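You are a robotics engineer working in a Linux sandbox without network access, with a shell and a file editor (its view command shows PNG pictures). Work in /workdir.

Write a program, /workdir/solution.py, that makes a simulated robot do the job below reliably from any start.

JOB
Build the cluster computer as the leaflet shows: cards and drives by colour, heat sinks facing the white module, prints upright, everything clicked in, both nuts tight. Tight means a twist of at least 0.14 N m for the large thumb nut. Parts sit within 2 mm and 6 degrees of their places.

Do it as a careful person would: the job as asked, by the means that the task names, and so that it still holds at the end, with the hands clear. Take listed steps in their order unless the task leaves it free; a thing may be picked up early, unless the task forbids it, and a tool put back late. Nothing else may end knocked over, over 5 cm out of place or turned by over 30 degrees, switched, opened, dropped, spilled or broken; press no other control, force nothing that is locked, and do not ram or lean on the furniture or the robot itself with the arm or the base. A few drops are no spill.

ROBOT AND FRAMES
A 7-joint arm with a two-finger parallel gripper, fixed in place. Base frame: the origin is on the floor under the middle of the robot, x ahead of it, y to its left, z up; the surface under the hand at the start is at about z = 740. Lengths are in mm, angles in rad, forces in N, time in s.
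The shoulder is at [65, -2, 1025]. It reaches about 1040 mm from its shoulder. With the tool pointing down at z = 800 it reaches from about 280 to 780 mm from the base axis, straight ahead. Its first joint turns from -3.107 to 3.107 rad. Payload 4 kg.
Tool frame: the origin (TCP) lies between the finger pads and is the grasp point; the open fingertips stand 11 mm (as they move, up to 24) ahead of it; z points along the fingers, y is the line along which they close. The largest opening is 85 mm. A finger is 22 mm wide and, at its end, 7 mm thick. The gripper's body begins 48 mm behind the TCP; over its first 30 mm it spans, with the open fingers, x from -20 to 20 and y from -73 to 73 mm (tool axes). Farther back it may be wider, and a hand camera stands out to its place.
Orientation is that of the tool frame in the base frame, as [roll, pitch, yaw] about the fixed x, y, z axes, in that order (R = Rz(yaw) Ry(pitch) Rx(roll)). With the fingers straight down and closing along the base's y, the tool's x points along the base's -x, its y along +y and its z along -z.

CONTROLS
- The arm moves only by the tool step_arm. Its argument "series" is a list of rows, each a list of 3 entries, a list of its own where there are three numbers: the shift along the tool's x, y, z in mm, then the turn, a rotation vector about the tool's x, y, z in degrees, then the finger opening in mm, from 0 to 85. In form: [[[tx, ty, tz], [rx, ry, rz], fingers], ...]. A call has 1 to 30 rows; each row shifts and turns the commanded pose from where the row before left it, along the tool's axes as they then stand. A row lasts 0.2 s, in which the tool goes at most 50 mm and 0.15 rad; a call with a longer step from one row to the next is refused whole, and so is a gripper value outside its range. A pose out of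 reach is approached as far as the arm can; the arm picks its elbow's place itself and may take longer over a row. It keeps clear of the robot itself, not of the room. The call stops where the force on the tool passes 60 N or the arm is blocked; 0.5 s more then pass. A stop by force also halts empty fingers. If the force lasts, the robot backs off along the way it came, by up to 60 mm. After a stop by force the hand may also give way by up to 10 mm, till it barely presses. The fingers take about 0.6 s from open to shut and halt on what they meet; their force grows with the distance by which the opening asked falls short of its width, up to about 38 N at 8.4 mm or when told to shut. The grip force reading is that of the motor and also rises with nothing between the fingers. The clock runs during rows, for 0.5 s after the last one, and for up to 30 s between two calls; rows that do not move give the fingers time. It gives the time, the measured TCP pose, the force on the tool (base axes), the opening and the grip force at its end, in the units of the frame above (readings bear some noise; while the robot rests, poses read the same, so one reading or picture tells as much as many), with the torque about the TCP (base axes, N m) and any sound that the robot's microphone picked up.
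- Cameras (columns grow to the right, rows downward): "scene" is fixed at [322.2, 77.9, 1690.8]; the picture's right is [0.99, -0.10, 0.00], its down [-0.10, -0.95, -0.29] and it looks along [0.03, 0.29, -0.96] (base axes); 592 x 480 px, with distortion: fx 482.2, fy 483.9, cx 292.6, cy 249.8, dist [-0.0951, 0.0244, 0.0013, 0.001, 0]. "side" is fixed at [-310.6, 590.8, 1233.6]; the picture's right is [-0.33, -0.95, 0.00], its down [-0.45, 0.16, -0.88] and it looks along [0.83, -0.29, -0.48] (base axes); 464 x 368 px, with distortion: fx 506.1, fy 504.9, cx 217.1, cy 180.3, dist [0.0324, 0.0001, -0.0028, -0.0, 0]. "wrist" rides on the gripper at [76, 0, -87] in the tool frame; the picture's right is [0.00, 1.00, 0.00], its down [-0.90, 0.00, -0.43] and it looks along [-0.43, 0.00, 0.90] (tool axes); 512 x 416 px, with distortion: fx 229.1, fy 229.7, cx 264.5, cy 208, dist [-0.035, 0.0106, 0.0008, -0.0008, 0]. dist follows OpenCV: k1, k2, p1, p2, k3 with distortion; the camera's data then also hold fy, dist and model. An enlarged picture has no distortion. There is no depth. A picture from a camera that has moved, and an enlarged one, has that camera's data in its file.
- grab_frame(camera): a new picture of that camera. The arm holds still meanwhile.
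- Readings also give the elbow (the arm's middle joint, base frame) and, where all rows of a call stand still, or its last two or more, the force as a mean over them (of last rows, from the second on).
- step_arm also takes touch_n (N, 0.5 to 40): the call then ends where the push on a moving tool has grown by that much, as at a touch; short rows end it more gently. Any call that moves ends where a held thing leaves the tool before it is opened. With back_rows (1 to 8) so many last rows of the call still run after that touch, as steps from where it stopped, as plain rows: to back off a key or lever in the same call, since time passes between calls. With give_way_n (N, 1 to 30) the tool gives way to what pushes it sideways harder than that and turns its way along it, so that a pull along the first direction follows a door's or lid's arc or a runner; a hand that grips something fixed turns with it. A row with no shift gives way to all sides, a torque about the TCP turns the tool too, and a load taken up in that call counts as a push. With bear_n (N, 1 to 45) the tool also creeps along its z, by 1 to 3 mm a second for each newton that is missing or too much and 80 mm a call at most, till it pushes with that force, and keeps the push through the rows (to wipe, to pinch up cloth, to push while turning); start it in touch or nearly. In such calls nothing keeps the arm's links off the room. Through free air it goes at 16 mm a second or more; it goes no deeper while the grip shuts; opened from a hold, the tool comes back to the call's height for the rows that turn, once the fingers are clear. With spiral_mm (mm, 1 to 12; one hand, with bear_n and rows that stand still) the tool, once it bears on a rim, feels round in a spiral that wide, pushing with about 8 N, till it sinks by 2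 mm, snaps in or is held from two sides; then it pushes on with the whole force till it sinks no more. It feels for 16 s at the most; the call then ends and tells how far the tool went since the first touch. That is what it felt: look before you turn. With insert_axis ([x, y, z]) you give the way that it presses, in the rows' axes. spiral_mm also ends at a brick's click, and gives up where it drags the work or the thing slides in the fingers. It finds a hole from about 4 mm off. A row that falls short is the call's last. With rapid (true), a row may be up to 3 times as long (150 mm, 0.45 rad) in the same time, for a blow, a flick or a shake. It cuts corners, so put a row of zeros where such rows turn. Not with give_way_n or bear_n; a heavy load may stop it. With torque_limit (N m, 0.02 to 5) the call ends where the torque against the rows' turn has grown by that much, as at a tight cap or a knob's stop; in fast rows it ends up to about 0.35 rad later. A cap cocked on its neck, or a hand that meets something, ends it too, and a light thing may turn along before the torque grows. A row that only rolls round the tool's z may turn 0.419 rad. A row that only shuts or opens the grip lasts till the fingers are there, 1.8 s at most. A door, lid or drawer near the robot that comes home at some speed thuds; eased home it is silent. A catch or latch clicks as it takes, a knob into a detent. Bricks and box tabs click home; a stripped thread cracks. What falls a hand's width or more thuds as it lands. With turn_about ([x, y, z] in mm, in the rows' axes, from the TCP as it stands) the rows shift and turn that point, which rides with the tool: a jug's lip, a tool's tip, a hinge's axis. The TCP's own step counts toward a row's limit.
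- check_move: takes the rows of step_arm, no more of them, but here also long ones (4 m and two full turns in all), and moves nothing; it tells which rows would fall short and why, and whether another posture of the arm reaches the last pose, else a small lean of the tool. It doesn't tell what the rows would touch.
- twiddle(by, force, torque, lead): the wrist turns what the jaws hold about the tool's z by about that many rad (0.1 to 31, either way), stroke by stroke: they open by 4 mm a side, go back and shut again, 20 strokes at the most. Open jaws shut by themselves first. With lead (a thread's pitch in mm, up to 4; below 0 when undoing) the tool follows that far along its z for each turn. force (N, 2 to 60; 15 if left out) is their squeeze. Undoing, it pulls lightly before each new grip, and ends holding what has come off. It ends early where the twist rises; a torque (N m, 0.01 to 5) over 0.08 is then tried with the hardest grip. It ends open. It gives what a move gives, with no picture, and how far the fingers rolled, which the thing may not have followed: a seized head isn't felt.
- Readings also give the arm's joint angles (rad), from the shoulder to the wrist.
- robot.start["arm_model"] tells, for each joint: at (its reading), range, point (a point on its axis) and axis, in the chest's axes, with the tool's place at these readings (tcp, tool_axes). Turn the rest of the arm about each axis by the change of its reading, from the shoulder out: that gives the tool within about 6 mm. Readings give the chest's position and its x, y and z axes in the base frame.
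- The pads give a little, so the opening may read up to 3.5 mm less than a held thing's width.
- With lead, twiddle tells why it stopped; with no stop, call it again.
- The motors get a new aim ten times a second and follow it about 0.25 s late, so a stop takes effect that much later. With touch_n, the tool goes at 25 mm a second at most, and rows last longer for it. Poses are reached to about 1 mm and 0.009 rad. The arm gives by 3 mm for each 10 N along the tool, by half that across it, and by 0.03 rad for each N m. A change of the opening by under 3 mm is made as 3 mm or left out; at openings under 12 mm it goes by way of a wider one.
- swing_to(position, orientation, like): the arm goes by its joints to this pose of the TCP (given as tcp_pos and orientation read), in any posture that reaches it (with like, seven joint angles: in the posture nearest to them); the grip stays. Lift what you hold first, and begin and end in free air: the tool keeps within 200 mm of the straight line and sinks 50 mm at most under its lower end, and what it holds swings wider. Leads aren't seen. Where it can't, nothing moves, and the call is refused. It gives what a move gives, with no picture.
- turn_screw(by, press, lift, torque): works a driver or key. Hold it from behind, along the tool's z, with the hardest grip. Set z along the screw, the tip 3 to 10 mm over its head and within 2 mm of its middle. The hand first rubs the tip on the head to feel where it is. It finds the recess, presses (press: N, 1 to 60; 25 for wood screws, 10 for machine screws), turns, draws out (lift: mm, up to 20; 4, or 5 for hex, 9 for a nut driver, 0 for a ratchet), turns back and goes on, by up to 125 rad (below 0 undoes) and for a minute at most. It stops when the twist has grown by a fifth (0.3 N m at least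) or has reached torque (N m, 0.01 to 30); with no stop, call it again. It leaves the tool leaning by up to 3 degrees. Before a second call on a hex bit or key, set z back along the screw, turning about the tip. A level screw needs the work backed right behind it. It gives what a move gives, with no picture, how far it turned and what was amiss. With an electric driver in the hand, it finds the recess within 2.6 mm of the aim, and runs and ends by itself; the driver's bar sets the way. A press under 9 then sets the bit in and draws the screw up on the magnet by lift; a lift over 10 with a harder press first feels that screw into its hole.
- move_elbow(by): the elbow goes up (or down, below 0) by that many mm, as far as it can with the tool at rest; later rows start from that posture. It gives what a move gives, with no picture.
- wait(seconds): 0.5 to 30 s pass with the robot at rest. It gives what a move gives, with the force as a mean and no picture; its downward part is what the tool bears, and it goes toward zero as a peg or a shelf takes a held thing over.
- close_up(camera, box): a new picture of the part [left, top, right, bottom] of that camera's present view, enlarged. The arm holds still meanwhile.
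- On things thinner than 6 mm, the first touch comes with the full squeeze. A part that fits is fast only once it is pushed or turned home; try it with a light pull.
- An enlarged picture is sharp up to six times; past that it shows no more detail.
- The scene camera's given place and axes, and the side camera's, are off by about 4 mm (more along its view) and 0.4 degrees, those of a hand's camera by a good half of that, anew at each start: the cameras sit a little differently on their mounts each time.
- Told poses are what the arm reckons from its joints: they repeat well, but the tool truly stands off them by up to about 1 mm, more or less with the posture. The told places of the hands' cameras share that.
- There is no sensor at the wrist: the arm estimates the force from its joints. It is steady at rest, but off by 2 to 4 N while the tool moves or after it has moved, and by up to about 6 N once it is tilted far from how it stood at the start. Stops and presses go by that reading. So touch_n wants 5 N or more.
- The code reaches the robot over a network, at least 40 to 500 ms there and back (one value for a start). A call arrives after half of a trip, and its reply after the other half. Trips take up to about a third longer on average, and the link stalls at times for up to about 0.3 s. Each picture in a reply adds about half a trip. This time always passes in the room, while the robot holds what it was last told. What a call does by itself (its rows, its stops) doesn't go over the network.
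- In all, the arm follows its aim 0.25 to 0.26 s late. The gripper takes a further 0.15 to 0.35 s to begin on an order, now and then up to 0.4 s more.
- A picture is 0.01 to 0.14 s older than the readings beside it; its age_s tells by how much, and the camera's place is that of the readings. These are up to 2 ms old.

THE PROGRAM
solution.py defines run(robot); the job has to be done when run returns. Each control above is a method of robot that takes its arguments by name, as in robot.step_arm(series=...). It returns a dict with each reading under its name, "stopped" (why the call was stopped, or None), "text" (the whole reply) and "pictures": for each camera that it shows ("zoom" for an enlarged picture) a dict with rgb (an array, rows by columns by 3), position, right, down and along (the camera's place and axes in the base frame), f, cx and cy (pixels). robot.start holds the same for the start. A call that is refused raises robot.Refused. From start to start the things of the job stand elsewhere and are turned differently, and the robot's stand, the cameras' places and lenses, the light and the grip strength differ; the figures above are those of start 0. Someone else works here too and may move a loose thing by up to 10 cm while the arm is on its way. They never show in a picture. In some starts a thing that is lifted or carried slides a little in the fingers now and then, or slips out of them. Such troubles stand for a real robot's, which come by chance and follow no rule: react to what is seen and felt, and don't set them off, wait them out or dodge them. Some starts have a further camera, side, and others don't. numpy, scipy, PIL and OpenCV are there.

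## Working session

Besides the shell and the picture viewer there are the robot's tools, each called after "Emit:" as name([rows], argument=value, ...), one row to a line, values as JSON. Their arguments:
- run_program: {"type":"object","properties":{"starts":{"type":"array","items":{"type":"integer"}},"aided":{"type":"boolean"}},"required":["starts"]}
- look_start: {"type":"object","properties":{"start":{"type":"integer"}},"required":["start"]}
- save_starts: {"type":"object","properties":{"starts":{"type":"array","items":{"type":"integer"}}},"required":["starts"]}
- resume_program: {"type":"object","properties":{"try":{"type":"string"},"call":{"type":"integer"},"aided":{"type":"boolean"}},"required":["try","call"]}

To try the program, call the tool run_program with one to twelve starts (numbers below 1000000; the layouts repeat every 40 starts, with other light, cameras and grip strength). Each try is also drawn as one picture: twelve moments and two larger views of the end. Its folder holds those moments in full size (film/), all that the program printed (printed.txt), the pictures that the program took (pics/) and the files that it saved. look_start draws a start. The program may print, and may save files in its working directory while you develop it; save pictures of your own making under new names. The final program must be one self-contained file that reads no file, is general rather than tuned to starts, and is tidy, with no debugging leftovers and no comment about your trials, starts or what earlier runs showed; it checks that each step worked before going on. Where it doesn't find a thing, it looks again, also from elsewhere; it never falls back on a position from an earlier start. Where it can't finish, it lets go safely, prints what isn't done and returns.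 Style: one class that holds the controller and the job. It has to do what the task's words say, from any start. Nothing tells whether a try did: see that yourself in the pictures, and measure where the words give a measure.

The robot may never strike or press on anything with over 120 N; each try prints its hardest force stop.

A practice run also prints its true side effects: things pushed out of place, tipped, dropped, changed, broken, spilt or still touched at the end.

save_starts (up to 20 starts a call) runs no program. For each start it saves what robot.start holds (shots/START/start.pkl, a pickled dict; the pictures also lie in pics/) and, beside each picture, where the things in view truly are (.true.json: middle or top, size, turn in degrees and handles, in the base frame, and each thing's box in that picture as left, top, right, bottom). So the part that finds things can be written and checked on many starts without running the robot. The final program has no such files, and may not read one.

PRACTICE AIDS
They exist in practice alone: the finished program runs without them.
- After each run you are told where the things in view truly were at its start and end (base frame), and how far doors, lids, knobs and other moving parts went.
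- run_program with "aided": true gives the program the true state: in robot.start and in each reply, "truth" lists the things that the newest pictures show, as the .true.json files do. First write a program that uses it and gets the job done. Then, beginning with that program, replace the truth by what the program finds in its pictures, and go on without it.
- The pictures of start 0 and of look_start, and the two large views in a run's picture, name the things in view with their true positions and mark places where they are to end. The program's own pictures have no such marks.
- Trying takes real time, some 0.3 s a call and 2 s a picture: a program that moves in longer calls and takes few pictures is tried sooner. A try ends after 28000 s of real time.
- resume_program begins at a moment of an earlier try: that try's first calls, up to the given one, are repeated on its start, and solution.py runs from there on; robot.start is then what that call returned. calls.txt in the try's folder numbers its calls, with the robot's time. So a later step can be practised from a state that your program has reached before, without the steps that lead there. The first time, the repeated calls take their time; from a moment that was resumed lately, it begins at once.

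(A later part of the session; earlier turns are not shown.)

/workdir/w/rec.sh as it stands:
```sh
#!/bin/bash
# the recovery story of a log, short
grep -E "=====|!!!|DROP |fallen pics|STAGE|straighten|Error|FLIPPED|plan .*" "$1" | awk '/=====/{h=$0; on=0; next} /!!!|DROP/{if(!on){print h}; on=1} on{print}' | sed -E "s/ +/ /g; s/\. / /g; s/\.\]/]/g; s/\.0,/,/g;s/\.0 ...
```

Emit:
run_program(starts=[3005,3007,3009,3010,3013,3014,3017,3019,3021,3024,3028,3030], aided=true)

```text
start 3005: the program ran to its end; ended at 1723 s after 565 calls; force stops 0; side effects: none; picture: runs/032_start3005/film.png
truly, at the start (base frame, mm): cluster chassis middle [347.0, 393.0, 789.0], turned -49.0 degrees; cream card guide middle [261.0, 579.0, 760.0], turned -60.0 degrees; cream card guide middle [297.0, 637.0, 760.0], turned -55.0 degrees; cooling fan middle [600.0, 344.0, 765.0], turned 109.0 degrees; silver pillar middle [375.0, 548.0, 785.0], turned -63.0 degrees; silver pillar middle [395.0, 509.0, 785.0], turned -63.0 degrees; black top plate middle [327.0, 205.0, 754.0], turned -55.0 degrees; green backplane middle [105.0, 409.0, 757.0], turned -16.0 degrees; orange power module middle [469.0, 198.0, 754.0], turned -48.0 degrees; white network module middle [466.0, 133.0, 754.0], turned -141.0 degrees; red compute card middle [195.0, 511.0, 782.0], turned -46.0 degrees; red flash drive middle [503.0, 275.0, 763.0], turned -66.0 degrees; yellow compute card middle [153.0, 554.0, 782.0], turned -46.0 degrees; yellow flash drive middle [529.0, 216.0, 763.0], turned -66.0 degrees; green compute card middle [216.0, 489.0, 782.0], turned -46.0 degrees; green flash drive middle [490.0, 304.0, 763.0], turned -66.0 degrees
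truly, at the end (base frame, mm): cluster chassis middle [347.0, 393.0, 789.0], turned -49.0 degrees; cream card guide middle [366.0, 410.0, 769.0], turned -48.0 degrees; cream card guide middle [297.0, 637.0, 760.0], turned -55.0 degrees; cooling fan middle [602.0, 345.0, 765.0], turned 104.0 degrees; silver pillar middle [400.0, 319.0, 786.0], turned -75.0 degrees; silver pillar middle [281.0, 454.0, 786.0], turned -47.0 degrees; black top plate middle [340.0, 387.0, 825.0], turned -48.0 degrees; green backplane middle [340.0, 387.0, 761.0], turned -49.0 degrees; orange power module middle [469.0, 198.0, 754.0], turned -48.0 degrees; white network module middle [466.0, 133.0, 754.0], turned -141.0 degrees; red compute card middle [195.0, 511.0, 782.0], turned -46.0 degrees; red flash drive middle [503.0, 275.0, 763.0], turned -66.0 degrees; yellow compute card middle [153.0, 554.0, 782.0], turned -46.0 degrees; yellow flash drive middle [529.0, 216.0, 763.0], turned -66.0 degrees; green compute card middle [350.0, 376.0, 798.0], turned -48.0 degrees; green flash drive middle [349.0, 377.0, 846.0], turned -48.0 degrees
guide: DROPPED
nut: DROPPED
nut: the hand has no room to take it
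nut: the hand has no room to take it
nut: the hand has no room to take it
nut: the hand has no room to take it
nut: the hand has no room to take it
nut: the hand has no room to take it
GAVE UP the nut could not be built in
nut: DROPPED
nut: the hand has no room to take it
nut: the hand has no room to take it
green drive: DROPPED

start 3007: the program ran to its end; ended at 2234 s after 975 calls; force stops 0; side effects: none; picture: runs/032_start3007/film.png
truly, at the start (base frame, mm): cluster chassis middle [406.0, 385.0, 789.0], turned -44.0 degrees; cream card guide middle [321.0, 573.0, 760.0], turned -35.0 degrees; cream card guide middle [369.0, 646.0, 760.0], turned -59.0 degrees; cooling fan middle [671.0, 300.0, 765.0], turned 22.0 degrees; silver pillar middle [483.0, 487.0, 785.0], turned -45.0 degrees; silver pillar middle [515.0, 456.0, 785.0], turned -45.0 degrees; black top plate middle [353.0, 213.0, 754.0], turned -44.0 degrees; green backplane middle [173.0, 432.0, 756.0], turned 137.0 degrees; orange power module middle [441.0, 224.0, 754.0], turned -43.0 degrees; white network module middle [519.0, 192.0, 754.0], turned -39.0 degrees; red compute card middle [273.0, 515.0, 782.0], turned -47.0 degrees; red flash drive middle [557.0, 275.0, 763.0], turned -53.0 degrees; yellow compute card middle [232.0, 559.0, 782.0], turned -47.0 degrees; yellow flash drive middle [595.0, 224.0, 763.0], turned -53.0 degrees; green compute card middle [294.0, 493.0, 782.0], turned -47.0 degrees; green flash drive middle [537.0, 301.0, 763.0], turned -53.0 degrees
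truly, at the end (base frame, mm): cluster chassis middle [405.0, 384.0, 789.0], turned -44.0 degrees; cream card guide middle [321.0, 573.0, 760.0], turned -35.0 degrees; cream card guide middle [374.0, 352.0, 769.0], turned 136.0 degrees; cooling fan middle [671.0, 300.0, 765.0], turned 22.0 degrees; silver pillar middle [463.0, 315.0, 786.0], turned -55.0 degrees; silver pillar middle [333.0, 439.0, 786.0], turned -25.0 degrees; black top plate middle [398.0, 377.0, 825.0], turned -44.0 degrees; green backplane middle [398.0, 377.0, 761.0], turned -44.0 degrees; orange power module middle [441.0, 224.0, 754.0], turned -43.0 degrees; white network module middle [519.0, 192.0, 754.0], turned -39.0 degrees; red compute card middle [273.0, 515.0, 782.0], turned -47.0 degrees; red flash drive middle [556.0, 275.0, 763.0], turned -53.0 degrees; yellow compute card middle [390.0, 385.0, 798.0], turned -44.0 degrees; yellow flash drive middle [469.0, 252.0, 748.0], turned -75.0 degrees; green compute card middle [294.0, 493.0, 782.0], turned -47.0 degrees; green flash drive middle [537.0, 301.0, 763.0], turned -55.0 degrees
guide: DROPPED
nut: DROPPED
nut: DROPPED
yellow drive: DROPPED
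yellow drive: it is not where it was seen
yellow drive: the hand has no room to take it
yellow drive: it is not where it was seen
yellow drive: it is nowhere to be seen
yellow drive: it is not where it was seen
yellow drive: it is not where it was seen
yellow drive: the hand has no room to take it
yellow drive: the hand has no room to take it
yellow drive: it is nowhere to be seen
yellow drive: it is not where it was seen
yellow drive: the hand has no room to take it
yellow drive: it is not where it was seen
GAVE UP the yellow drive could not be built in

start 3009: the program ran to its end; ended at 1486 s after 539 calls; force stops 0; side effects: none; picture: runs/032_start3009/film.png
truly, at the start (base frame, mm): cluster chassis middle [345.0, 520.0, 789.0], turned -44.0 degrees; cream card guide middle [237.0, 725.0, 760.0], turned -56.0 degrees; cream card guide middle [301.0, 777.0, 760.0], turned -31.0 degrees; cooling fan middle [593.0, 488.0, 765.0], turned -147.0 degrees; silver pillar middle [425.0, 678.0, 785.0], turned -26.0 degrees; silver pillar middle [465.0, 659.0, 785.0], turned -26.0 degrees; black top plate middle [321.0, 317.0, 754.0], turned -48.0 degrees; green backplane middle [107.0, 552.0, 758.0], turned 113.0 degrees; orange power module middle [432.0, 313.0, 754.0], turned -9.0 degrees; white network module middle [474.0, 276.0, 754.0], turned 149.0 degrees; red compute card middle [209.0, 651.0, 782.0], turned -49.0 degrees; red flash drive middle [516.0, 424.0, 763.0], turned -48.0 degrees; yellow compute card middle [169.0, 696.0, 782.0], turned -49.0 degrees; yellow flash drive middle [559.0, 376.0, 763.0], turned -48.0 degrees; green compute card middle [229.0, 628.0, 782.0], turned -49.0 degrees; green flash drive middle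 [495.0, 448.0, 763.0], turned -48.0 degrees
truly, at the end (base frame, mm): cluster chassis middle [345.0, 520.0, 789.0], turned -44.0 degrees; cream card guide middle [225.0, 704.0, 761.0], turned -49.0 degrees; cream card guide middle [301.0, 777.0, 760.0], turned -31.0 degrees; cooling fan middle [593.0, 488.0, 765.0], turned -147.0 degrees; silver pillar middle [403.0, 451.0, 786.0], turned -40.0 degrees; silver pillar middle [273.0, 576.0, 786.0], turned -4.0 degrees; black top plate middle [338.0, 513.0, 825.0], turned -44.0 degrees; green backplane middle [338.0, 513.0, 761.0], turned -44.0 degrees; orange power module middle [432.0, 313.0, 754.0], turned -9.0 degrees; white network module middle [474.0, 276.0, 754.0], turned 149.0 degrees; red compute card middle [311.0, 539.0, 798.0], turned -44.0 degrees; red flash drive middle [310.0, 540.0, 846.0], turned -45.0 degrees; yellow compute card middle [169.0, 695.0, 782.0], turned -49.0 degrees; yellow flash drive middle [559.0, 376.0, 763.0], turned -48.0 degrees; green compute card middle [229.0, 628.0, 782.0], turned -49.0 degrees; green flash drive middle [495.0, 448.0, 763.0], turned -48.0 degrees
guide: DROPPED
guide: the hand has no room to take it
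guide: the hand has no room to take it
guide: the hand has no room to take it
guide: the hand has no room to take it
guide: the hand has no room to take it
guide: the hand has no room to take it
GAVE UP the guide could not be built in
nut: DROPPED
red drive: DROPPED
red drive: the hand has no room to take it
red drive: the hand has no room to take it

start 3010: the program ran to its end; ended at 890 s after 444 calls; force stops 0; side effects: none; picture: runs/032_start3010/film.png
truly, at the start (base frame, mm): cluster chassis middle [378.0, 342.0, 789.0], turned -47.0 degrees; cream card guide middle [370.0, 555.0, 760.0], turned -54.0 degrees; cream card guide middle [131.0, 405.0, 760.0], turned 39.0 degrees; cooling fan middle [606.0, 310.0, 765.0], turned -99.0 degrees; silver pillar middle [463.0, 451.0, 785.0], turned -42.0 degrees; silver pillar middle [496.0, 421.0, 785.0], turned -42.0 degrees; black top plate middle [380.0, 165.0, 754.0], turned -45.0 degrees; green backplane middle [235.0, 289.0, 757.0], turned 110.0 degrees; orange power module middle [484.0, 217.0, 754.0], turned 130.0 degrees; white network module middle [542.0, 136.0, 754.0], turned 50.0 degrees; red compute card middle [286.0, 496.0, 782.0], turned -42.0 degrees; red flash drive middle [542.0, 236.0, 763.0], turned -45.0 degrees; yellow compute card middle [241.0, 536.0, 782.0], turned -42.0 degrees; yellow flash drive middle [587.0, 191.0, 763.0], turned -45.0 degrees; green compute card middle [308.0, 476.0, 782.0], turned -42.0 degrees; green flash drive middle [519.0, 259.0, 763.0], turned -45.0 degrees
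truly, at the end (base frame, mm): cluster chassis middle [378.0, 341.0, 789.0], turned -48.0 degrees; cream card guide middle [370.0, 555.0, 760.0], turned -54.0 degrees; cream card guide middle [344.0, 311.0, 769.0], turned 132.0 degrees; cooling fan middle [607.0, 310.0, 765.0], turned -99.0 degrees; silver pillar middle [310.0, 401.0, 786.0], turned -37.0 degrees; silver pillar middle [431.0, 268.0, 786.0], turned -67.0 degrees; black top plate middle [371.0, 335.0, 825.0], turned -48.0 degrees; green backplane middle [370.0, 335.0, 761.0], turned -48.0 degrees; orange power module middle [484.0, 217.0, 754.0], turned 130.0 degrees; white network module middle [542.0, 136.0, 754.0], turned 50.0 degrees; red compute card middle [286.0, 496.0, 782.0], turned -42.0 degrees; red flash drive middle [542.0, 237.0, 763.0], turned -46.0 degrees; yellow compute card middle [241.0, 536.0, 782.0], turned -42.0 degrees; yellow flash drive middle [587.0, 191.0, 763.0], turned -46.0 degrees; green compute card middle [380.0, 324.0, 798.0], turned -48.0 degrees; green flash drive middle [378.0, 327.0, 846.0], turned 132.0 degrees
guide: DROPPED
guide: the fingers met something beside it
nut: DROPPED
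green drive: DROPPED
green drive: it would not go into its seat

start 3013: the program ran to its end; ended at 824 s after 384 calls; force stops 0; side effects: none; picture: runs/032_start3013/film.png
truly, at the start (base frame, mm): cluster chassis middle [476.0, 428.0, 789.0], turned -39.0 degrees; cream card guide middle [371.0, 607.0, 760.0], turned -43.0 degrees; cream card guide middle [421.0, 676.0, 760.0], turned -100.0 degrees; cooling fan middle [708.0, 381.0, 765.0], turned 83.0 degrees; silver pillar middle [511.0, 550.0, 785.0], turned -55.0 degrees; silver pillar middle [536.0, 514.0, 785.0], turned -55.0 degrees; black top plate middle [438.0, 225.0, 754.0], turned -49.0 degrees; green backplane middle [285.0, 376.0, 758.0], turned -43.0 degrees; orange power module middle [519.0, 261.0, 754.0], turned -155.0 degrees; white network module middle [584.0, 218.0, 754.0], turned -99.0 degrees; red compute card middle [300.0, 501.0, 782.0], turned -49.0 degrees; red flash drive middle [597.0, 301.0, 763.0], turned -43.0 degrees; yellow compute card middle [260.0, 547.0, 782.0], turned -49.0 degrees; yellow flash drive middle [644.0, 257.0, 763.0], turned -43.0 degrees; green compute card middle [319.0, 479.0, 782.0], turned -49.0 degrees; green flash drive middle [574.0, 322.0, 763.0], turned -43.0 degrees
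truly, at the end (base frame, mm): cluster chassis middle [476.0, 428.0, 789.0], turned -39.0 degrees; cream card guide middle [491.0, 448.0, 769.0], turned -39.0 degrees; cream card guide middle [421.0, 676.0, 760.0], turned -100.0 degrees; cooling fan middle [708.0, 381.0, 765.0], turned 83.0 degrees; silver pillar middle [399.0, 477.0, 786.0], turned -59.0 degrees; silver pillar middle [539.0, 364.0, 786.0], turned -64.0 degrees; black top plate middle [469.0, 421.0, 825.0], turned -39.0 degrees; green backplane middle [469.0, 420.0, 761.0], turned -39.0 degrees; orange power module middle [519.0, 261.0, 754.0], turned -155.0 degrees; white network module middle [584.0, 218.0, 754.0], turned -99.0 degrees; red compute card middle [300.0, 501.0, 782.0], turned -49.0 degrees; red flash drive middle [597.0, 301.0, 763.0], turned -43.0 degrees; yellow compute card middle [460.0, 428.0, 798.0], turned -39.0 degrees; yellow flash drive middle [457.0, 430.0, 846.0], turned 143.0 degrees; green compute card middle [319.0, 479.0, 782.0], turned -49.0 degrees; green flash drive middle [574.0, 322.0, 763.0], turned -43.0 degrees
guide: DROPPED
nut: DROPPED
nut: DROPPED
yellow drive: DROPPED

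start 3014: the program ran to its end; ended at 1153 s after 487 calls; force stops 0; side effects: none; picture: runs/032_start3014/film.png
truly, at the start (base frame, mm): cluster chassis middle [289.0, 536.0, 789.0], turned -41.0 degrees; cream card guide middle [286.0, 885.0, 760.0], turned -116.0 degrees; cream card guide middle [225.0, 704.0, 760.0], turned 75.0 degrees; cooling fan middle [510.0, 473.0, 765.0], turned 145.0 degrees; silver pillar middle [324.0, 697.0, 785.0], turned -64.0 degrees; silver pillar middle [344.0, 658.0, 785.0], turned -64.0 degrees; black top plate middle [260.0, 334.0, 754.0], turned -46.0 degrees; green backplane middle [39.0, 750.0, 756.0], turned 57.0 degrees; orange power module middle [328.0, 369.0, 754.0], turned 22.0 degrees; white network module middle [389.0, 351.0, 754.0], turned 140.0 degrees; red compute card middle [112.0, 639.0, 782.0], turned -44.0 degrees; red flash drive middle [446.0, 423.0, 763.0], turned -46.0 degrees; yellow compute card middle [69.0, 681.0, 782.0], turned -44.0 degrees; yellow flash drive middle [491.0, 378.0, 763.0], turned -46.0 degrees; green compute card middle [134.0, 618.0, 782.0], turned -44.0 degrees; green flash drive middle [424.0, 446.0, 763.0], turned -46.0 degrees
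truly, at the end (base frame, mm): cluster chassis middle [289.0, 536.0, 789.0], turned -41.0 degrees; cream card guide middle [260.0, 502.0, 769.0], turned 140.0 degrees; cream card guide middle [225.0, 704.0, 760.0], turned 75.0 degrees; cooling fan middle [510.0, 473.0, 765.0], turned 145.0 degrees; silver pillar middle [351.0, 470.0, 786.0], turned -74.0 degrees; silver pillar middle [214.0, 588.0, 786.0], turned -45.0 degrees; black top plate middle [282.0, 529.0, 825.0], turned -40.0 degrees; green backplane middle [282.0, 528.0, 761.0], turned -41.0 degrees; orange power module middle [328.0, 369.0, 754.0], turned 22.0 degrees; white network module middle [389.0, 351.0, 754.0], turned 140.0 degrees; red compute card middle [254.0, 553.0, 798.0], turned -41.0 degrees; red flash drive middle [253.0, 554.0, 846.0], turned -41.0 degrees; yellow compute card middle [69.0, 681.0, 782.0], turned -44.0 degrees; yellow flash drive middle [491.0, 378.0, 763.0], turned -46.0 degrees; green compute card middle [134.0, 618.0, 782.0], turned -44.0 degrees; green flash drive middle [424.0, 446.0, 763.0], turned -46.0 degrees
guide: DROPPED
nut: DROPPED
nut: the hand has no room to take it
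nut: the hand has no room to take it
nut: the hand has no room to take it
nut: the hand has no room to take it
nut: the hand has no room to take it
nut: the hand has no room to take it
GAVE UP the nut could not be built in
nut: DROPPED
red drive: DROPPED

start 3017: the program ran to its end; ended at 980 s after 450 calls; force stops 0; side effects: none; picture: runs/032_start3017/film.png
truly, at the start (base frame, mm): cluster chassis middle [371.0, 451.0, 789.0], turned -49.0 degrees; cream card guide middle [260.0, 661.0, 760.0], turned 137.0 degrees; cream card guide middle [328.0, 667.0, 760.0], turned 145.0 degrees; cooling fan middle [565.0, 372.0, 765.0], turned 94.0 degrees; silver pillar middle [444.0, 610.0, 785.0], turned -46.0 degrees; silver pillar middle [474.0, 578.0, 785.0], turned -46.0 degrees; black top plate middle [304.0, 279.0, 754.0], turned -41.0 degrees; green backplane middle [112.0, 476.0, 755.0], turned 133.0 degrees; orange power module middle [467.0, 269.0, 754.0], turned 102.0 degrees; white network module middle [427.0, 162.0, 754.0], turned -30.0 degrees; red compute card middle [200.0, 558.0, 782.0], turned -58.0 degrees; red flash drive middle [503.0, 338.0, 763.0], turned -47.0 degrees; yellow compute card middle [168.0, 609.0, 782.0], turned -58.0 degrees; yellow flash drive middle [546.0, 291.0, 763.0], turned -47.0 degrees; green compute card middle [215.0, 532.0, 782.0], turned -58.0 degrees; green flash drive middle [481.0, 361.0, 763.0], turned -47.0 degrees
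truly, at the end (base frame, mm): cluster chassis middle [371.0, 450.0, 789.0], turned -50.0 degrees; cream card guide middle [390.0, 467.0, 769.0], turned -49.0 degrees; cream card guide middle [328.0, 667.0, 760.0], turned 145.0 degrees; cooling fan middle [565.0, 372.0, 765.0], turned 94.0 degrees; silver pillar middle [421.0, 375.0, 786.0], turned -57.0 degrees; silver pillar middle [304.0, 512.0, 786.0], turned -25.0 degrees; black top plate middle [363.0, 444.0, 825.0], turned -50.0 degrees; green backplane middle [363.0, 444.0, 761.0], turned -50.0 degrees; orange power module middle [467.0, 269.0, 754.0], turned 102.0 degrees; white network module middle [427.0, 162.0, 754.0], turned -30.0 degrees; red compute card middle [200.0, 558.0, 782.0], turned -58.0 degrees; red flash drive middle [503.0, 338.0, 763.0], turned -47.0 degrees; yellow compute card middle [168.0, 609.0, 782.0], turned -58.0 degrees; yellow flash drive middle [546.0, 291.0, 763.0], turned -47.0 degrees; green compute card middle [373.0, 433.0, 798.0], turned -50.0 degrees; green flash drive middle [372.0, 435.0, 846.0], turned -50.0 degrees
guide: DROPPED
nut: DROPPED
nut: DROPPED
green drive: DROPPED

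start 3019: the program ran to its end; ended at 1355 s after 546 calls; force stops 0; side effects: none; picture: runs/032_start3019/film.png
truly, at the start (base frame, mm): cluster chassis middle [329.0, 445.0, 789.0], turned -47.0 degrees; cream card guide middle [222.0, 638.0, 760.0], turned -44.0 degrees; cream card guide middle [280.0, 701.0, 760.0], turned -7.0 degrees; cooling fan middle [496.0, 515.0, 765.0], turned 37.0 degrees; silver pillar middle [334.0, 588.0, 785.0], turned -50.0 degrees; silver pillar middle [362.0, 554.0, 785.0], turned -50.0 degrees; black top plate middle [331.0, 255.0, 754.0], turned -44.0 degrees; green backplane middle [149.0, 419.0, 757.0], turned 113.0 degrees; orange power module middle [433.0, 289.0, 754.0], turned 34.0 degrees; white network module middle [462.0, 221.0, 754.0], turned -56.0 degrees; red compute card middle [184.0, 558.0, 782.0], turned -56.0 degrees; red flash drive middle [507.0, 340.0, 763.0], turned -46.0 degrees; yellow compute card middle [150.0, 608.0, 782.0], turned -56.0 degrees; yellow flash drive middle [551.0, 294.0, 763.0], turned -46.0 degrees; green compute card middle [201.0, 534.0, 782.0], turned -56.0 degrees; green flash drive middle [485.0, 363.0, 763.0], turned -46.0 degrees
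truly, at the end (base frame, mm): cluster chassis middle [329.0, 446.0, 789.0], turned -46.0 degrees; cream card guide middle [215.0, 621.0, 746.0], turned -56.0 degrees; cream card guide middle [280.0, 701.0, 760.0], turned -7.0 degrees; cooling fan middle [496.0, 515.0, 765.0], turned 37.0 degrees; silver pillar middle [385.0, 374.0, 786.0], turned -65.0 degrees; silver pillar middle [260.0, 504.0, 786.0], turned -34.0 degrees; black top plate middle [322.0, 439.0, 825.0], turned -46.0 degrees; green backplane middle [322.0, 439.0, 761.0], turned -46.0 degrees; orange power module middle [433.0, 289.0, 754.0], turned 34.0 degrees; white network module middle [462.0, 221.0, 754.0], turned -56.0 degrees; red compute card middle [184.0, 558.0, 782.0], turned -57.0 degrees; red flash drive middle [507.0, 340.0, 763.0], turned -46.0 degrees; yellow compute card middle [315.0, 447.0, 798.0], turned -47.0 degrees; yellow flash drive middle [314.0, 448.0, 846.0], turned 134.0 degrees; green compute card middle [201.0, 534.0, 782.0], turned -56.0 degrees; green flash drive middle [484.0, 363.0, 763.0], turned -46.0 degrees
guide: DROPPED
guide: the hand has no room to take it
guide: the hand has no room to take it
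guide: the hand has no room to take it
guide: the hand has no room to take it
guide: the hand has no room to take it
guide: the hand has no room to take it
GAVE UP the guide could not be built in
nut: DROPPED
nut: it is not where it was seen
nut: DROPPED
yellow drive: DROPPED

start 3021: the program ran to its end; ended at 1838 s after 729 calls; force stops 0; side effects: none; picture: runs/032_start3021/film.png
truly, at the start (base frame, mm): cluster chassis middle [546.0, 169.0, 789.0], turned -90.0 degrees; cream card guide middle [640.0, 354.0, 760.0], turned -82.0 degrees; cream card guide middle [765.0, 357.0, 760.0], turned 100.0 degrees; cooling fan middle [721.0, 71.0, 765.0], turned 146.0 degrees; silver pillar middle [660.0, 257.0, 785.0], turned -75.0 degrees; silver pillar middle [672.0, 215.0, 785.0], turned -75.0 degrees; black top plate middle [423.0, 35.0, 754.0], turned -99.0 degrees; green backplane middle [406.0, 351.0, 755.0], turned -97.0 degrees; orange power module middle [524.0, 13.0, 754.0], turned 22.0 degrees; white network module middle [517.0, -43.0, 754.0], turned -89.0 degrees; red compute card middle [556.0, 376.0, 782.0], turned -72.0 degrees; red flash drive middle [587.0, 3.0, 763.0], turned -87.0 degrees; yellow compute card middle [538.0, 433.0, 782.0], turned -72.0 degrees; yellow flash drive middle [590.0, -61.0, 763.0], turned -87.0 degrees; green compute card middle [566.0, 348.0, 782.0], turned -72.0 degrees; green flash drive middle [585.0, 35.0, 763.0], turned -87.0 degrees
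truly, at the end (base frame, mm): cluster chassis middle [547.0, 169.0, 789.0], turned -90.0 degrees; cream card guide middle [640.0, 354.0, 760.0], turned -82.0 degrees; cream card guide middle [804.0, 349.0, 760.0], turned 74.0 degrees; cooling fan middle [721.0, 71.0, 765.0], turned 146.0 degrees; silver pillar middle [537.0, 79.0, 786.0], turned -73.0 degrees; silver pillar middle [537.0, 259.0, 786.0], turned -73.0 degrees; black top plate middle [537.0, 169.0, 825.0], turned -90.0 degrees; green backplane middle [537.0, 169.0, 761.0], turned -90.0 degrees; orange power module middle [524.0, 13.0, 754.0], turned 22.0 degrees; white network module middle [517.0, -43.0, 754.0], turned -89.0 degrees; red compute card middle [537.0, 207.0, 798.0], turned -90.0 degrees; red flash drive middle [537.0, 210.0, 846.0], turned -91.0 degrees; yellow compute card middle [538.0, 433.0, 782.0], turned -72.0 degrees; yellow flash drive middle [590.0, -61.0, 763.0], turned -87.0 degrees; green compute card middle [566.0, 348.0, 782.0], turned -72.0 degrees; green flash drive middle [585.0, 35.0, 763.0], turned -87.0 degrees
guide: DROPPED
guide: the hand has no room to take it
guide: the hand has no room to take it
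guide: the hand has no room to take it
guide: the hand has no room to take it
guide: the hand has no room to take it
guide: the hand has no room to take it
GAVE UP the guide could not be built in
nut: DROPPED
nut: the fingers met something beside it
nut: the fingers met something beside it
nut: the fingers met something beside it
nut: the fingers met something beside it
nut: DROPPED
nut: the hand has no room to take it
nut: the hand has no room to take it
nut: the hand has no room to take it
nut: the hand has no room to take it
nut: the hand has no room to take it
nut: it is not where it was seen
nut: the hand has no room to take it
GAVE UP the nut could not be built in
red drive: DROPPED

start 3024: the program ran to its end; ended at 1385 s after 529 calls; force stops 0; side effects: none; picture: runs/032_start3024/film.png
truly, at the start (base frame, mm): cluster chassis middle [348.0, 463.0, 789.0], turned -45.0 degrees; cream card guide middle [232.0, 658.0, 760.0], turned -50.0 degrees; cream card guide middle [323.0, 689.0, 760.0], turned 108.0 degrees; cooling fan middle [486.0, 539.0, 765.0], turned -108.0 degrees; silver pillar middle [383.0, 580.0, 785.0], turned -53.0 degrees; silver pillar middle [410.0, 545.0, 785.0], turned -53.0 degrees; black top plate middle [368.0, 246.0, 754.0], turned -49.0 degrees; green backplane middle [183.0, 408.0, 758.0], turned -80.0 degrees; orange power module middle [420.0, 335.0, 754.0], turned -60.0 degrees; white network module middle [495.0, 224.0, 754.0], turned -36.0 degrees; red compute card middle [189.0, 590.0, 782.0], turned -50.0 degrees; red flash drive middle [505.0, 374.0, 763.0], turned -60.0 degrees; yellow compute card middle [150.0, 636.0, 782.0], turned -50.0 degrees; yellow flash drive middle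 [537.0, 319.0, 763.0], turned -60.0 degrees; green compute card middle [208.0, 567.0, 782.0], turned -50.0 degrees; green flash drive middle [489.0, 402.0, 763.0], turned -60.0 degrees
truly, at the end (base frame, mm): cluster chassis middle [348.0, 464.0, 789.0], turned -45.0 degrees; cream card guide middle [248.0, 632.0, 746.0], turned -59.0 degrees; cream card guide middle [323.0, 689.0, 760.0], turned 108.0 degrees; cooling fan middle [486.0, 539.0, 765.0], turned -108.0 degrees; silver pillar middle [277.0, 520.0, 786.0], turned -38.0 degrees; silver pillar middle [405.0, 393.0, 786.0], turned -68.0 degrees; black top plate middle [341.0, 457.0, 825.0], turned -45.0 degrees; green backplane middle [341.0, 456.0, 761.0], turned -45.0 degrees; orange power module middle [420.0, 335.0, 754.0], turned -60.0 degrees; white network module middle [495.0, 224.0, 754.0], turned -36.0 degrees; red compute card middle [189.0, 590.0, 782.0], turned -50.0 degrees; red flash drive middle [505.0, 374.0, 763.0], turned -60.0 degrees; yellow compute card middle [150.0, 636.0, 782.0], turned -50.0 degrees; yellow flash drive middle [537.0, 319.0, 763.0], turned -60.0 degrees; green compute card middle [351.0, 446.0, 798.0], turned -45.0 degrees; green flash drive middle [350.0, 448.0, 846.0], turned -45.0 degrees
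guide: DROPPED
guide: the fingers met something beside it
guide: the fingers met something beside it
guide: the hand has no room to take it
guide: the hand has no room to take it
guide: the hand has no room to take it
guide: the hand has no room to take it
guide: the hand has no room to take it
guide: the hand has no room to take it
GAVE UP the guide could not be built in
nut: DROPPED
nut: it would not come up
nut: DROPPED
green drive: DROPPED

start 3028: the program ran to its end; ended at 1497 s after 578 calls; force stops 0; side effects: none; picture: runs/032_start3028/film.png
truly, at the start (base frame, mm): cluster chassis middle [244.0, 495.0, 789.0], turned 145.0 degrees; cream card guide middle [155.0, 673.0, 760.0], turned -40.0 degrees; cream card guide middle [196.0, 729.0, 760.0], turned 98.0 degrees; cooling fan middle [488.0, 424.0, 765.0], turned 171.0 degrees; silver pillar middle [299.0, 645.0, 785.0], turned -34.0 degrees; silver pillar middle [335.0, 621.0, 785.0], turned -34.0 degrees; black top plate middle [196.0, 363.0, 754.0], turned -43.0 degrees; green backplane middle [-16.0, 537.0, 755.0], turned -19.0 degrees; orange power module middle [322.0, 353.0, 754.0], turned 55.0 degrees; white network module middle [308.0, 217.0, 754.0], turned 175.0 degrees; red compute card middle [88.0, 629.0, 782.0], turned -57.0 degrees; red flash drive middle [382.0, 384.0, 763.0], turned -46.0 degrees; yellow compute card middle [55.0, 679.0, 782.0], turned -57.0 degrees; yellow flash drive middle [426.0, 338.0, 763.0], turned -46.0 degrees; green compute card middle [105.0, 604.0, 782.0], turned -57.0 degrees; green flash drive middle [360.0, 407.0, 763.0], turned -46.0 degrees
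truly, at the end (base frame, mm): cluster chassis middle [243.0, 492.0, 789.0], turned 146.0 degrees; cream card guide middle [155.0, 673.0, 760.0], turned -41.0 degrees; cream card guide middle [229.0, 471.0, 769.0], turned 146.0 degrees; cooling fan middle [488.0, 424.0, 765.0], turned 171.0 degrees; silver pillar middle [324.0, 451.0, 786.0], turned -71.0 degrees; silver pillar middle [173.0, 550.0, 786.0], turned -8.0 degrees; black top plate middle [249.0, 501.0, 825.0], turned -33.0 degrees; green backplane middle [248.0, 501.0, 761.0], turned 146.0 degrees; orange power module middle [322.0, 353.0, 754.0], turned 55.0 degrees; white network module middle [308.0, 217.0, 754.0], turned 175.0 degrees; red compute card middle [88.0, 629.0, 782.0], turned -57.0 degrees; red flash drive middle [382.0, 383.0, 763.0], turned -47.0 degrees; yellow compute card middle [258.0, 495.0, 798.0], turned 146.0 degrees; yellow flash drive middle [338.0, 421.0, 744.0], turned -69.0 degrees; green compute card middle [105.0, 604.0, 782.0], turned -57.0 degrees; green flash drive middle [360.0, 406.0, 763.0], turned -47.0 degrees
backplane: it slipped out of the fingers
guide: DROPPED
nut: DROPPED
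nut: DROPPED
nut: it went beside its seat
yellow drive: DROPPED
yellow drive: the hand has no room to take it
yellow drive: the hand has no room to take it
yellow drive: the hand has no room to take it
yellow drive: the hand has no room to take it
yellow drive: the hand has no room to take it
yellow drive: the hand has no room to take it
GAVE UP the yellow drive could not be built in

start 3030: the program ran to its end; ended at 1707 s after 642 calls; force stops 0; side effects: none; picture: runs/032_start3030/film.png
truly, at the start (base frame, mm): cluster chassis middle [470.0, 68.0, 789.0], turned -90.0 degrees; cream card guide middle [504.0, 305.0, 760.0], turned -107.0 degrees; cream card guide middle [605.0, 267.0, 760.0], turned 60.0 degrees; cooling fan middle [331.0, 76.0, 765.0], turned -2.0 degrees; silver pillar middle [624.0, 139.0, 785.0], turned -109.0 degrees; silver pillar middle [609.0, 97.0, 785.0], turned -109.0 degrees; black top plate middle [322.0, -72.0, 754.0], turned -92.0 degrees; green backplane middle [336.0, 261.0, 758.0], turned -91.0 degrees; orange power module middle [560.0, -97.0, 754.0], turned 93.0 degrees; white network module middle [384.0, -131.0, 754.0], turned -10.0 degrees; red compute card middle [423.0, 265.0, 782.0], turned -98.0 degrees; red flash drive middle [500.0, -116.0, 763.0], turned -90.0 degrees; yellow compute card middle [431.0, 324.0, 782.0], turned -98.0 degrees; yellow flash drive middle [500.0, -180.0, 763.0], turned -90.0 degrees; green compute card middle [419.0, 235.0, 782.0], turned -98.0 degrees; green flash drive middle [500.0, -84.0, 763.0], turned -90.0 degrees
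truly, at the end (base frame, mm): cluster chassis middle [467.0, 66.0, 789.0], turned -92.0 degrees; cream card guide middle [504.0, 305.0, 760.0], turned -107.0 degrees; cream card guide middle [422.0, 67.0, 769.0], turned 89.0 degrees; cooling fan middle [331.0, 76.0, 765.0], turned -2.0 degrees; silver pillar middle [454.0, -24.0, 786.0], turned -142.0 degrees; silver pillar middle [459.0, 156.0, 786.0], turned -112.0 degrees; black top plate middle [456.0, 65.0, 825.0], turned -92.0 degrees; green backplane middle [457.0, 66.0, 761.0], turned -92.0 degrees; orange power module middle [560.0, -97.0, 754.0], turned 93.0 degrees; white network module middle [384.0, -131.0, 754.0], turned -10.0 degrees; red compute card middle [458.0, 103.0, 798.0], turned -92.0 degrees; red flash drive middle [458.0, 105.0, 846.0], turned 89.0 degrees; yellow compute card middle [431.0, 324.0, 782.0], turned -98.0 degrees; yellow flash drive middle [500.0, -180.0, 763.0], turned -90.0 degrees; green compute card middle [419.0, 235.0, 782.0], turned -98.0 degrees; green flash drive middle [501.0, -84.0, 763.0], turned -91.0 degrees
guide: DROPPED
plate: it would not go into its seat
nut: DROPPED
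nut: the hand has no room to take it
nut: the hand has no room to take it
nut: the hand has no room to take it
nut: the hand has no room to take it
nut: the hand has no room to take it
nut: the hand has no room to take it
GAVE UP the nut could not be built in
nut: DROPPED
red drive: DROPPED
red drive: the fingers met something beside it
red drive: the fingers met something beside it
red drive: the fingers met something beside it
red drive: the hand has no room to take it
red drive: the hand has no room to take it
```

```bash
cd /workdir; for s in 3005 3009 3014; do echo "#### $s"; w/rec.sh runs/032_start$s/log.txt 220; grep "== saved" runs/032_start$s/log.txt | tail -1 | cut -c1-80; done
```

```text
#### 3005
===== 3 guide
DROP guide row 1
!!! #57 guide: DROPPED
  61-68 0.78 (0.72/0.98) [264 579 761] up [-0 0 1] TRUE [([263, 577, 760], 0, -58
  70-74 0.77 (0.71/0.95) [263 579 761] up [ 0 -0 1] TRUE [([263, 577, 760], 0, -58
 plan 12 [ 0 0 48.2] cost 0.00 [ 1.23 613.23 788.28 -0 -0 0.9 ] along [ 0 -0 -1] 
===== 13 nut
DROP nut row 4
!!! #180 nut: DROPPED
  184-191 0.77 (0.77/0.93) [354 459 756] up [-0.05 -0.21 0.98] TRUE []
  193-197 0.70 (0.70/0.93) [352 459 756] up [-0.04 -0 1 ] TRUE []
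!!! #215 nut: the hand has no room to take it
  219-226 0.68 (0.68/0.96) [352 458 756] up [ 0.17 -0.11 0.98] TRUE []
  228-232 0.71 (0.71/0.93) [352 459 756] up [-0.01 -0.01 1 ] TRUE []
!!! #232 nut: the hand has no room to take it
  238-245 0.68 (0.68/0.96) [353 459 756] up [ 0.06 -0 1 ] TRUE []
  247-251 0.66 (0.66/0.93) [353 459 756] up [0.05 0.02 1 ] TRUE []
  253-257 0.27 (0.34/0.67) [160 570 827] up [1 0 0.02] TRUE []
  260-264 0.27 (0.27/0.86) [145 550 825] up [ 0.33 0.01 -0.94] TRUE []
  267-271 0.30 (0.30/0.64) [149 559 822] up [0.29 0 0.96] TRUE []
!!! #289 nut: the hand has no room to take it
  293-300 0.69 (0.69/0.95) [353 459 756] up [ 0.09 -0.07 0.99] TRUE []
  302-306 0.70 (0.70/0.94) [352 459 756] up [-0.01 0 1 ] TRUE []
!!! #306 nut: the hand has no room to take it
  310-317 0.68 (0.68/0.97) [353 459 760] up [ 0.57 -0.14 0.81] TRUE []
  319-323 0.69 (0.69/0.92) [353 459 756] up [-0.04 -0 1 ] TRUE []
!!! #323 nut: the hand has no room to take it
  327-334 0.71 (0.71/0.94) [354 459 756] up [ 0.11 -0.13 0.99] TRUE []
  336-340 0.71 (0.71/0.93) [353 459 756] up [0.08 0 1 ] TRUE []
!!! #358 nut: the hand has no room to take it
!!! #360 GAVE UP the nut could not be built in
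===== 14 nut
DROP nut row 4
!!! #369 nut: DROPPED
  375-382 0.72 (0.72/0.95) [351 458 756] up [-0.03 -0.02 1 ] TRUE []
  384-388 0.69 (0.69/0.93) [352 459 756] up [0.01 0.01 1 ] TRUE []
!!! #406 nut: the hand has no room to take it
  410-417 0.72 (0.72/0.99) [352 458 760] up [0.66 0.21 0.72] TRUE []
  419-423 0.70 (0.70/0.92) [352 459 756] up [0 0.01 1 ] TRUE []
!!! #423 nut: the hand has no room to take it
  429-436 0.69 (0.69/0.96) [352 459 755] up [0.12 0.01 0.99] TRUE []
  438-442 0.67 (0.67/0.91) [352 459 756] up [0.03 0 1 ] TRUE []
  445-449 0.70 (0.70/0.96) [445 357 759] up [ 1 -0 0.03] TRUE []
 plan 20 [14.87 0 23.87] cost 0.50 [ 0.32 545.54 774.73 0.72 0.22 1.87] along [-0.71 -0 -0.71] STAGE [520 395 746] up [-0 0 1] lean 45
  482-486 0.79 (0.73/0.98) [520 395 746] up [0 0 1] TRUE []
 plan 20 [-0 -0 26.53] cost 0.00 [ 0.71 606.57 766.59 -0 -0 1.99] along [ 0 0 -1] 
===== 16 green drive
DROP green drive row 1
!!! #510 green drive: DROPPED
  514-521 0.77 (0.71/0.97) [545 363 744] up [ 1 -0 0] TRUE [([544, 362, 744], 90, 147)]
  523-527 0.69 (0.64/0.94) [545 363 744] up [1 0 0] TRUE [([544, 362, 744], 90, 147)]
 plan 17 [16.88 0 38.23] cost 3.00 [ 1.12 615.9 760.93 -1.01 0.28 -1.84] along [-0.5 -0 -0.87] 
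== saved c510 at call 510 t=1594.5 real 4271 cpu 809 joints [0.794, 0.559, -0.07
#### 3009
===== 3 guide
DROP guide row 2
!!! #57 guide: DROPPED
  61-68 0.58 (0.54/0.94) [223 701 746] up [ 0 -1 -0] TRUE [([225, 704, 761], 30, -49
  70-74 0.75 (0.75/0.86) [224 703 762] up [-0.01 -0.5 0.87] TRUE [([225, 704, 761], 30, -49
!!! #92 guide: the hand has no room to take it
  96-103 0.77 (0.77/0.88) [224 703 761] up [-0 -0.5 0.87] TRUE [([225, 704, 761], 30, -49
  105-109 0.76 (0.76/0.87) [224 703 761] up [-0 -0.5 0.87] TRUE [([225, 704, 761], 30, -49
!!! #109 guide: the hand has no room to take it
  113-120 0.77 (0.77/0.87) [224 703 761] up [-0 -0.5 0.87] TRUE [([225, 704, 761], 30, -49
  122-126 0.76 (0.76/0.87) [224 703 761] up [-0 -0.5 0.87] TRUE [([225, 704, 761], 30, -49
!!! #144 guide: the hand has no room to take it
  148-155 0.77 (0.77/0.87) [224 703 761] up [-0 -0.5 0.87] TRUE [([225, 704, 761], 30, -49
  157-161 0.76 (0.76/0.86) [224 703 761] up [-0 -0.5 0.87] TRUE [([225, 704, 761], 30, -49
!!! #161 guide: the hand has no room to take it
  165-172 0.77 (0.77/0.87) [224 703 761] up [-0 -0.5 0.87] TRUE [([225, 704, 761], 30, -49
  174-178 0.75 (0.75/0.86) [224 703 761] up [-0 -0.5 0.87] TRUE [([225, 704, 761], 30, -49
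!!! #178 guide: the hand has no room to take it
  182-189 0.77 (0.77/0.87) [224 703 761] up [-0 -0.5 0.87] TRUE [([225, 704, 761], 30, -49
  191-195 0.75 (0.75/0.87) [224 703 761] up [-0 -0.5 0.87] TRUE [([225, 704, 761], 30, -49
!!! #213 guide: the hand has no room to take it
!!! #215 GAVE UP the guide could not be built in
===== 13 nut
DROP nut row 2
!!! #310 nut: DROPPED
  314-321 0.82 (0.76/0.94) [389 651 746] up [0 0 1] TRUE []
  323-327 0.84 (0.78/0.91) [389 651 746] up [ 0 0 -1] TRUE []
 plan 20 [ 14.87 -0 -11.87] cost 0.50 [ 0.79 625.77 763.64 0.75 -0.23 1.27] along [-0.71 0 0.71] STAGE [225 432 749] up [ 1 -0 0] lean 45
  359-363 0.85 (0.79/0.98) [225 433 750] up [1 0 0] TRUE []
 plan 20 [15.15 -0 23.83] cost 3.00 [ 0.87 358.7 765.02 0.47 -0.24 -2.04] along [-0.87 0 -0.5 ] 
===== 18 red drive
DROP red drive row 2
!!! #412 red drive: DROPPED
  416-423 0.77 (0.72/0.94) [411 410 744] up [ 1 0 -0] TRUE [([412, 410, 744], 90, -36)]
  425-429 0.71 (0.71/0.96) [411 410 745] up [-0.99 -0.14 0.04] TRUE [([412, 410, 744], 90, -36)]
!!! #447 red drive: the hand has no room to take it
  451-458 0.76 (0.76/0.97) [411 410 745] up [ 0.98 0.18 -0.13] TRUE [([412, 410, 744], 90, -36)]
  460-464 0.68 (0.68/0.95) [411 410 745] up [-0.99 -0.16 -0.02] TRUE [([412, 410, 744], 90, -36)]
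!!! #464 red drive: the hand has no room to take it
  468-475 0.85 (0.79/0.96) [411 410 744] up [ 1 -0 -0] TRUE [([412, 410, 744], 90, -36)]
  477-481 0.69 (0.64/0.93) [411 410 744] up [ 1 -0 -0] TRUE [([412, 410, 744], 90, -36)]
 plan 35 [19.41 9.51 17.5 ] cost 1.50 [ 0.43 462.04 763.28 0.78 -0.09 1.45] along [-0.71 -0.71 0 ] STAGE [173 552 743] up [ 1 -0 0] lean 45
  514-518 0.70 (0.65/0.94) [173 553 744] up [1 0 0] TRUE [([174, 553, 744], 90, -101
 plan 17 [18.14 0 36.7 ] cost 3.00 [ 1.38 292.02 762.01 -0.02 -0.96 -0.02] along [-0.57 -0 -0.82] 
== saved c464 at call 464 t=1300.5 real 4229 cpu 786 joints [0.792, 0.674, -0.20
#### 3014
===== 4 guide
DROP guide row 1
!!! #58 guide: DROPPED
  62-69 0.87 (0.81/0.87) [281 872 761] up [-0 0 1] TRUE [([281, 872, 760], 0, -120
  71-75 0.83 (0.77/0.80) [281 872 761] up [-0 0 1] TRUE [([281, 872, 760], 0, -120
 plan 12 [-48.1 0 44.96] cost 1.90 [ 1.4 706.24 785.15 -0.18 -0.49 -0.35] along [ 0.5 -0 -0.87] 
===== 13 nut
DROP nut row 5
!!! #184 nut: DROPPED
  188-195 0.67 (0.62/0.99) [296 622 750] up [ 1 -0 -0] TRUE []
  197-201 0.88 (0.81/0.98) [296 623 750] up [ 1 0 -0] TRUE []
!!! #219 nut: the hand has no room to take it
  223-230 0.66 (0.66/0.96) [296 624 749] up [ 0.99 -0 0.13] TRUE []
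  232-236 0.86 (0.80/0.98) [296 623 750] up [ 1 0 -0] TRUE []
!!! #236 nut: the hand has no room to take it
  240-247 0.61 (0.57/0.98) [296 623 750] up [ 1 0 -0] TRUE []
  249-253 0.85 (0.79/0.98) [296 623 750] up [ 1 0 -0] TRUE []
!!! #271 nut: the hand has no room to take it
  275-282 0.67 (0.67/0.95) [296 623 748] up [0.99 0 0.13] TRUE []
  284-288 0.88 (0.81/0.98) [296 623 750] up [ 1 0 -0] TRUE []
!!! #288 nut: the hand has no room to take it
  292-299 0.67 (0.67/0.95) [296 623 749] up [ 0.99 -0 0.14] TRUE []
  301-305 0.87 (0.81/0.98) [296 623 750] up [ 1 0 -0] TRUE []
!!! #305 nut: the hand has no room to take it
  309-316 0.66 (0.66/0.95) [296 623 748] up [ 0.99 -0 0.14] TRUE []
  318-322 0.84 (0.78/0.98) [296 623 750] up [ 1 -0 -0] TRUE []
!!! #340 nut: the hand has no room to take it
!!! #342 GAVE UP the nut could not be built in
===== 14 nut
DROP nut row 1
!!! #352 nut: DROPPED
  356-363 0.81 (0.75/0.97) [409 646 746] up [0 0 1] TRUE []
  365-369 0.89 (0.82/0.97) [409 646 746] up [ 0 -0 1] TRUE []
 plan 20 [ 4.17 0 29.17] cost 1.33 [ 1.14 702.86 769.26 -0.15 -0.09 2.11] along [-0.17 -0 -0.98] 
===== 18 red drive
DROP red drive row 4
!!! #395 red drive: DROPPED
  399-406 0.80 (0.74/0.92) [375 609 744] up [ 1 0 -0] TRUE [([374, 608, 744], 90, 142)]
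  408-412 0.72 (0.66/0.93) [375 609 744] up [ 1 -0 0] TRUE [([374, 608, 744], 90, 142)]
 plan 17 [21.13 -0 31 ] cost 0.50 [ 1.11 677.85 765.23 0 0 -0.99] along [-1 0 0] STAGE [192 458 744] up [ 1 -0 0] lean 0
  444-448 0.71 (0.71/0.95) [194 459 746] up [0.99 0.16 0.01] TRUE [([193, 458, 744], 90, 164
 plan 35 [19.96 0 17.5 ] cost 1.00 [ 1.28 425.65 765.29 0.01 -0.16 0.01] along [-1 -0 0] STAGE [ -8 594 744] up [ 1 -0 0] lean 0
  462-466 0.70 (0.65/0.93) [ -8 594 744] up [1 0 0] TRUE [([-8, 593, 744], 90, -83
 plan 17 [19.26 0 35.07] cost 3.00 [ 1.68 342.94 763.36 0.01 -0.87 0.01] along [-0.64 -0 -0.77] 
== saved c395 at call 395 t=956.1 real 3152 cpu 509 joints [1.372, 0.787, 0.286,
```

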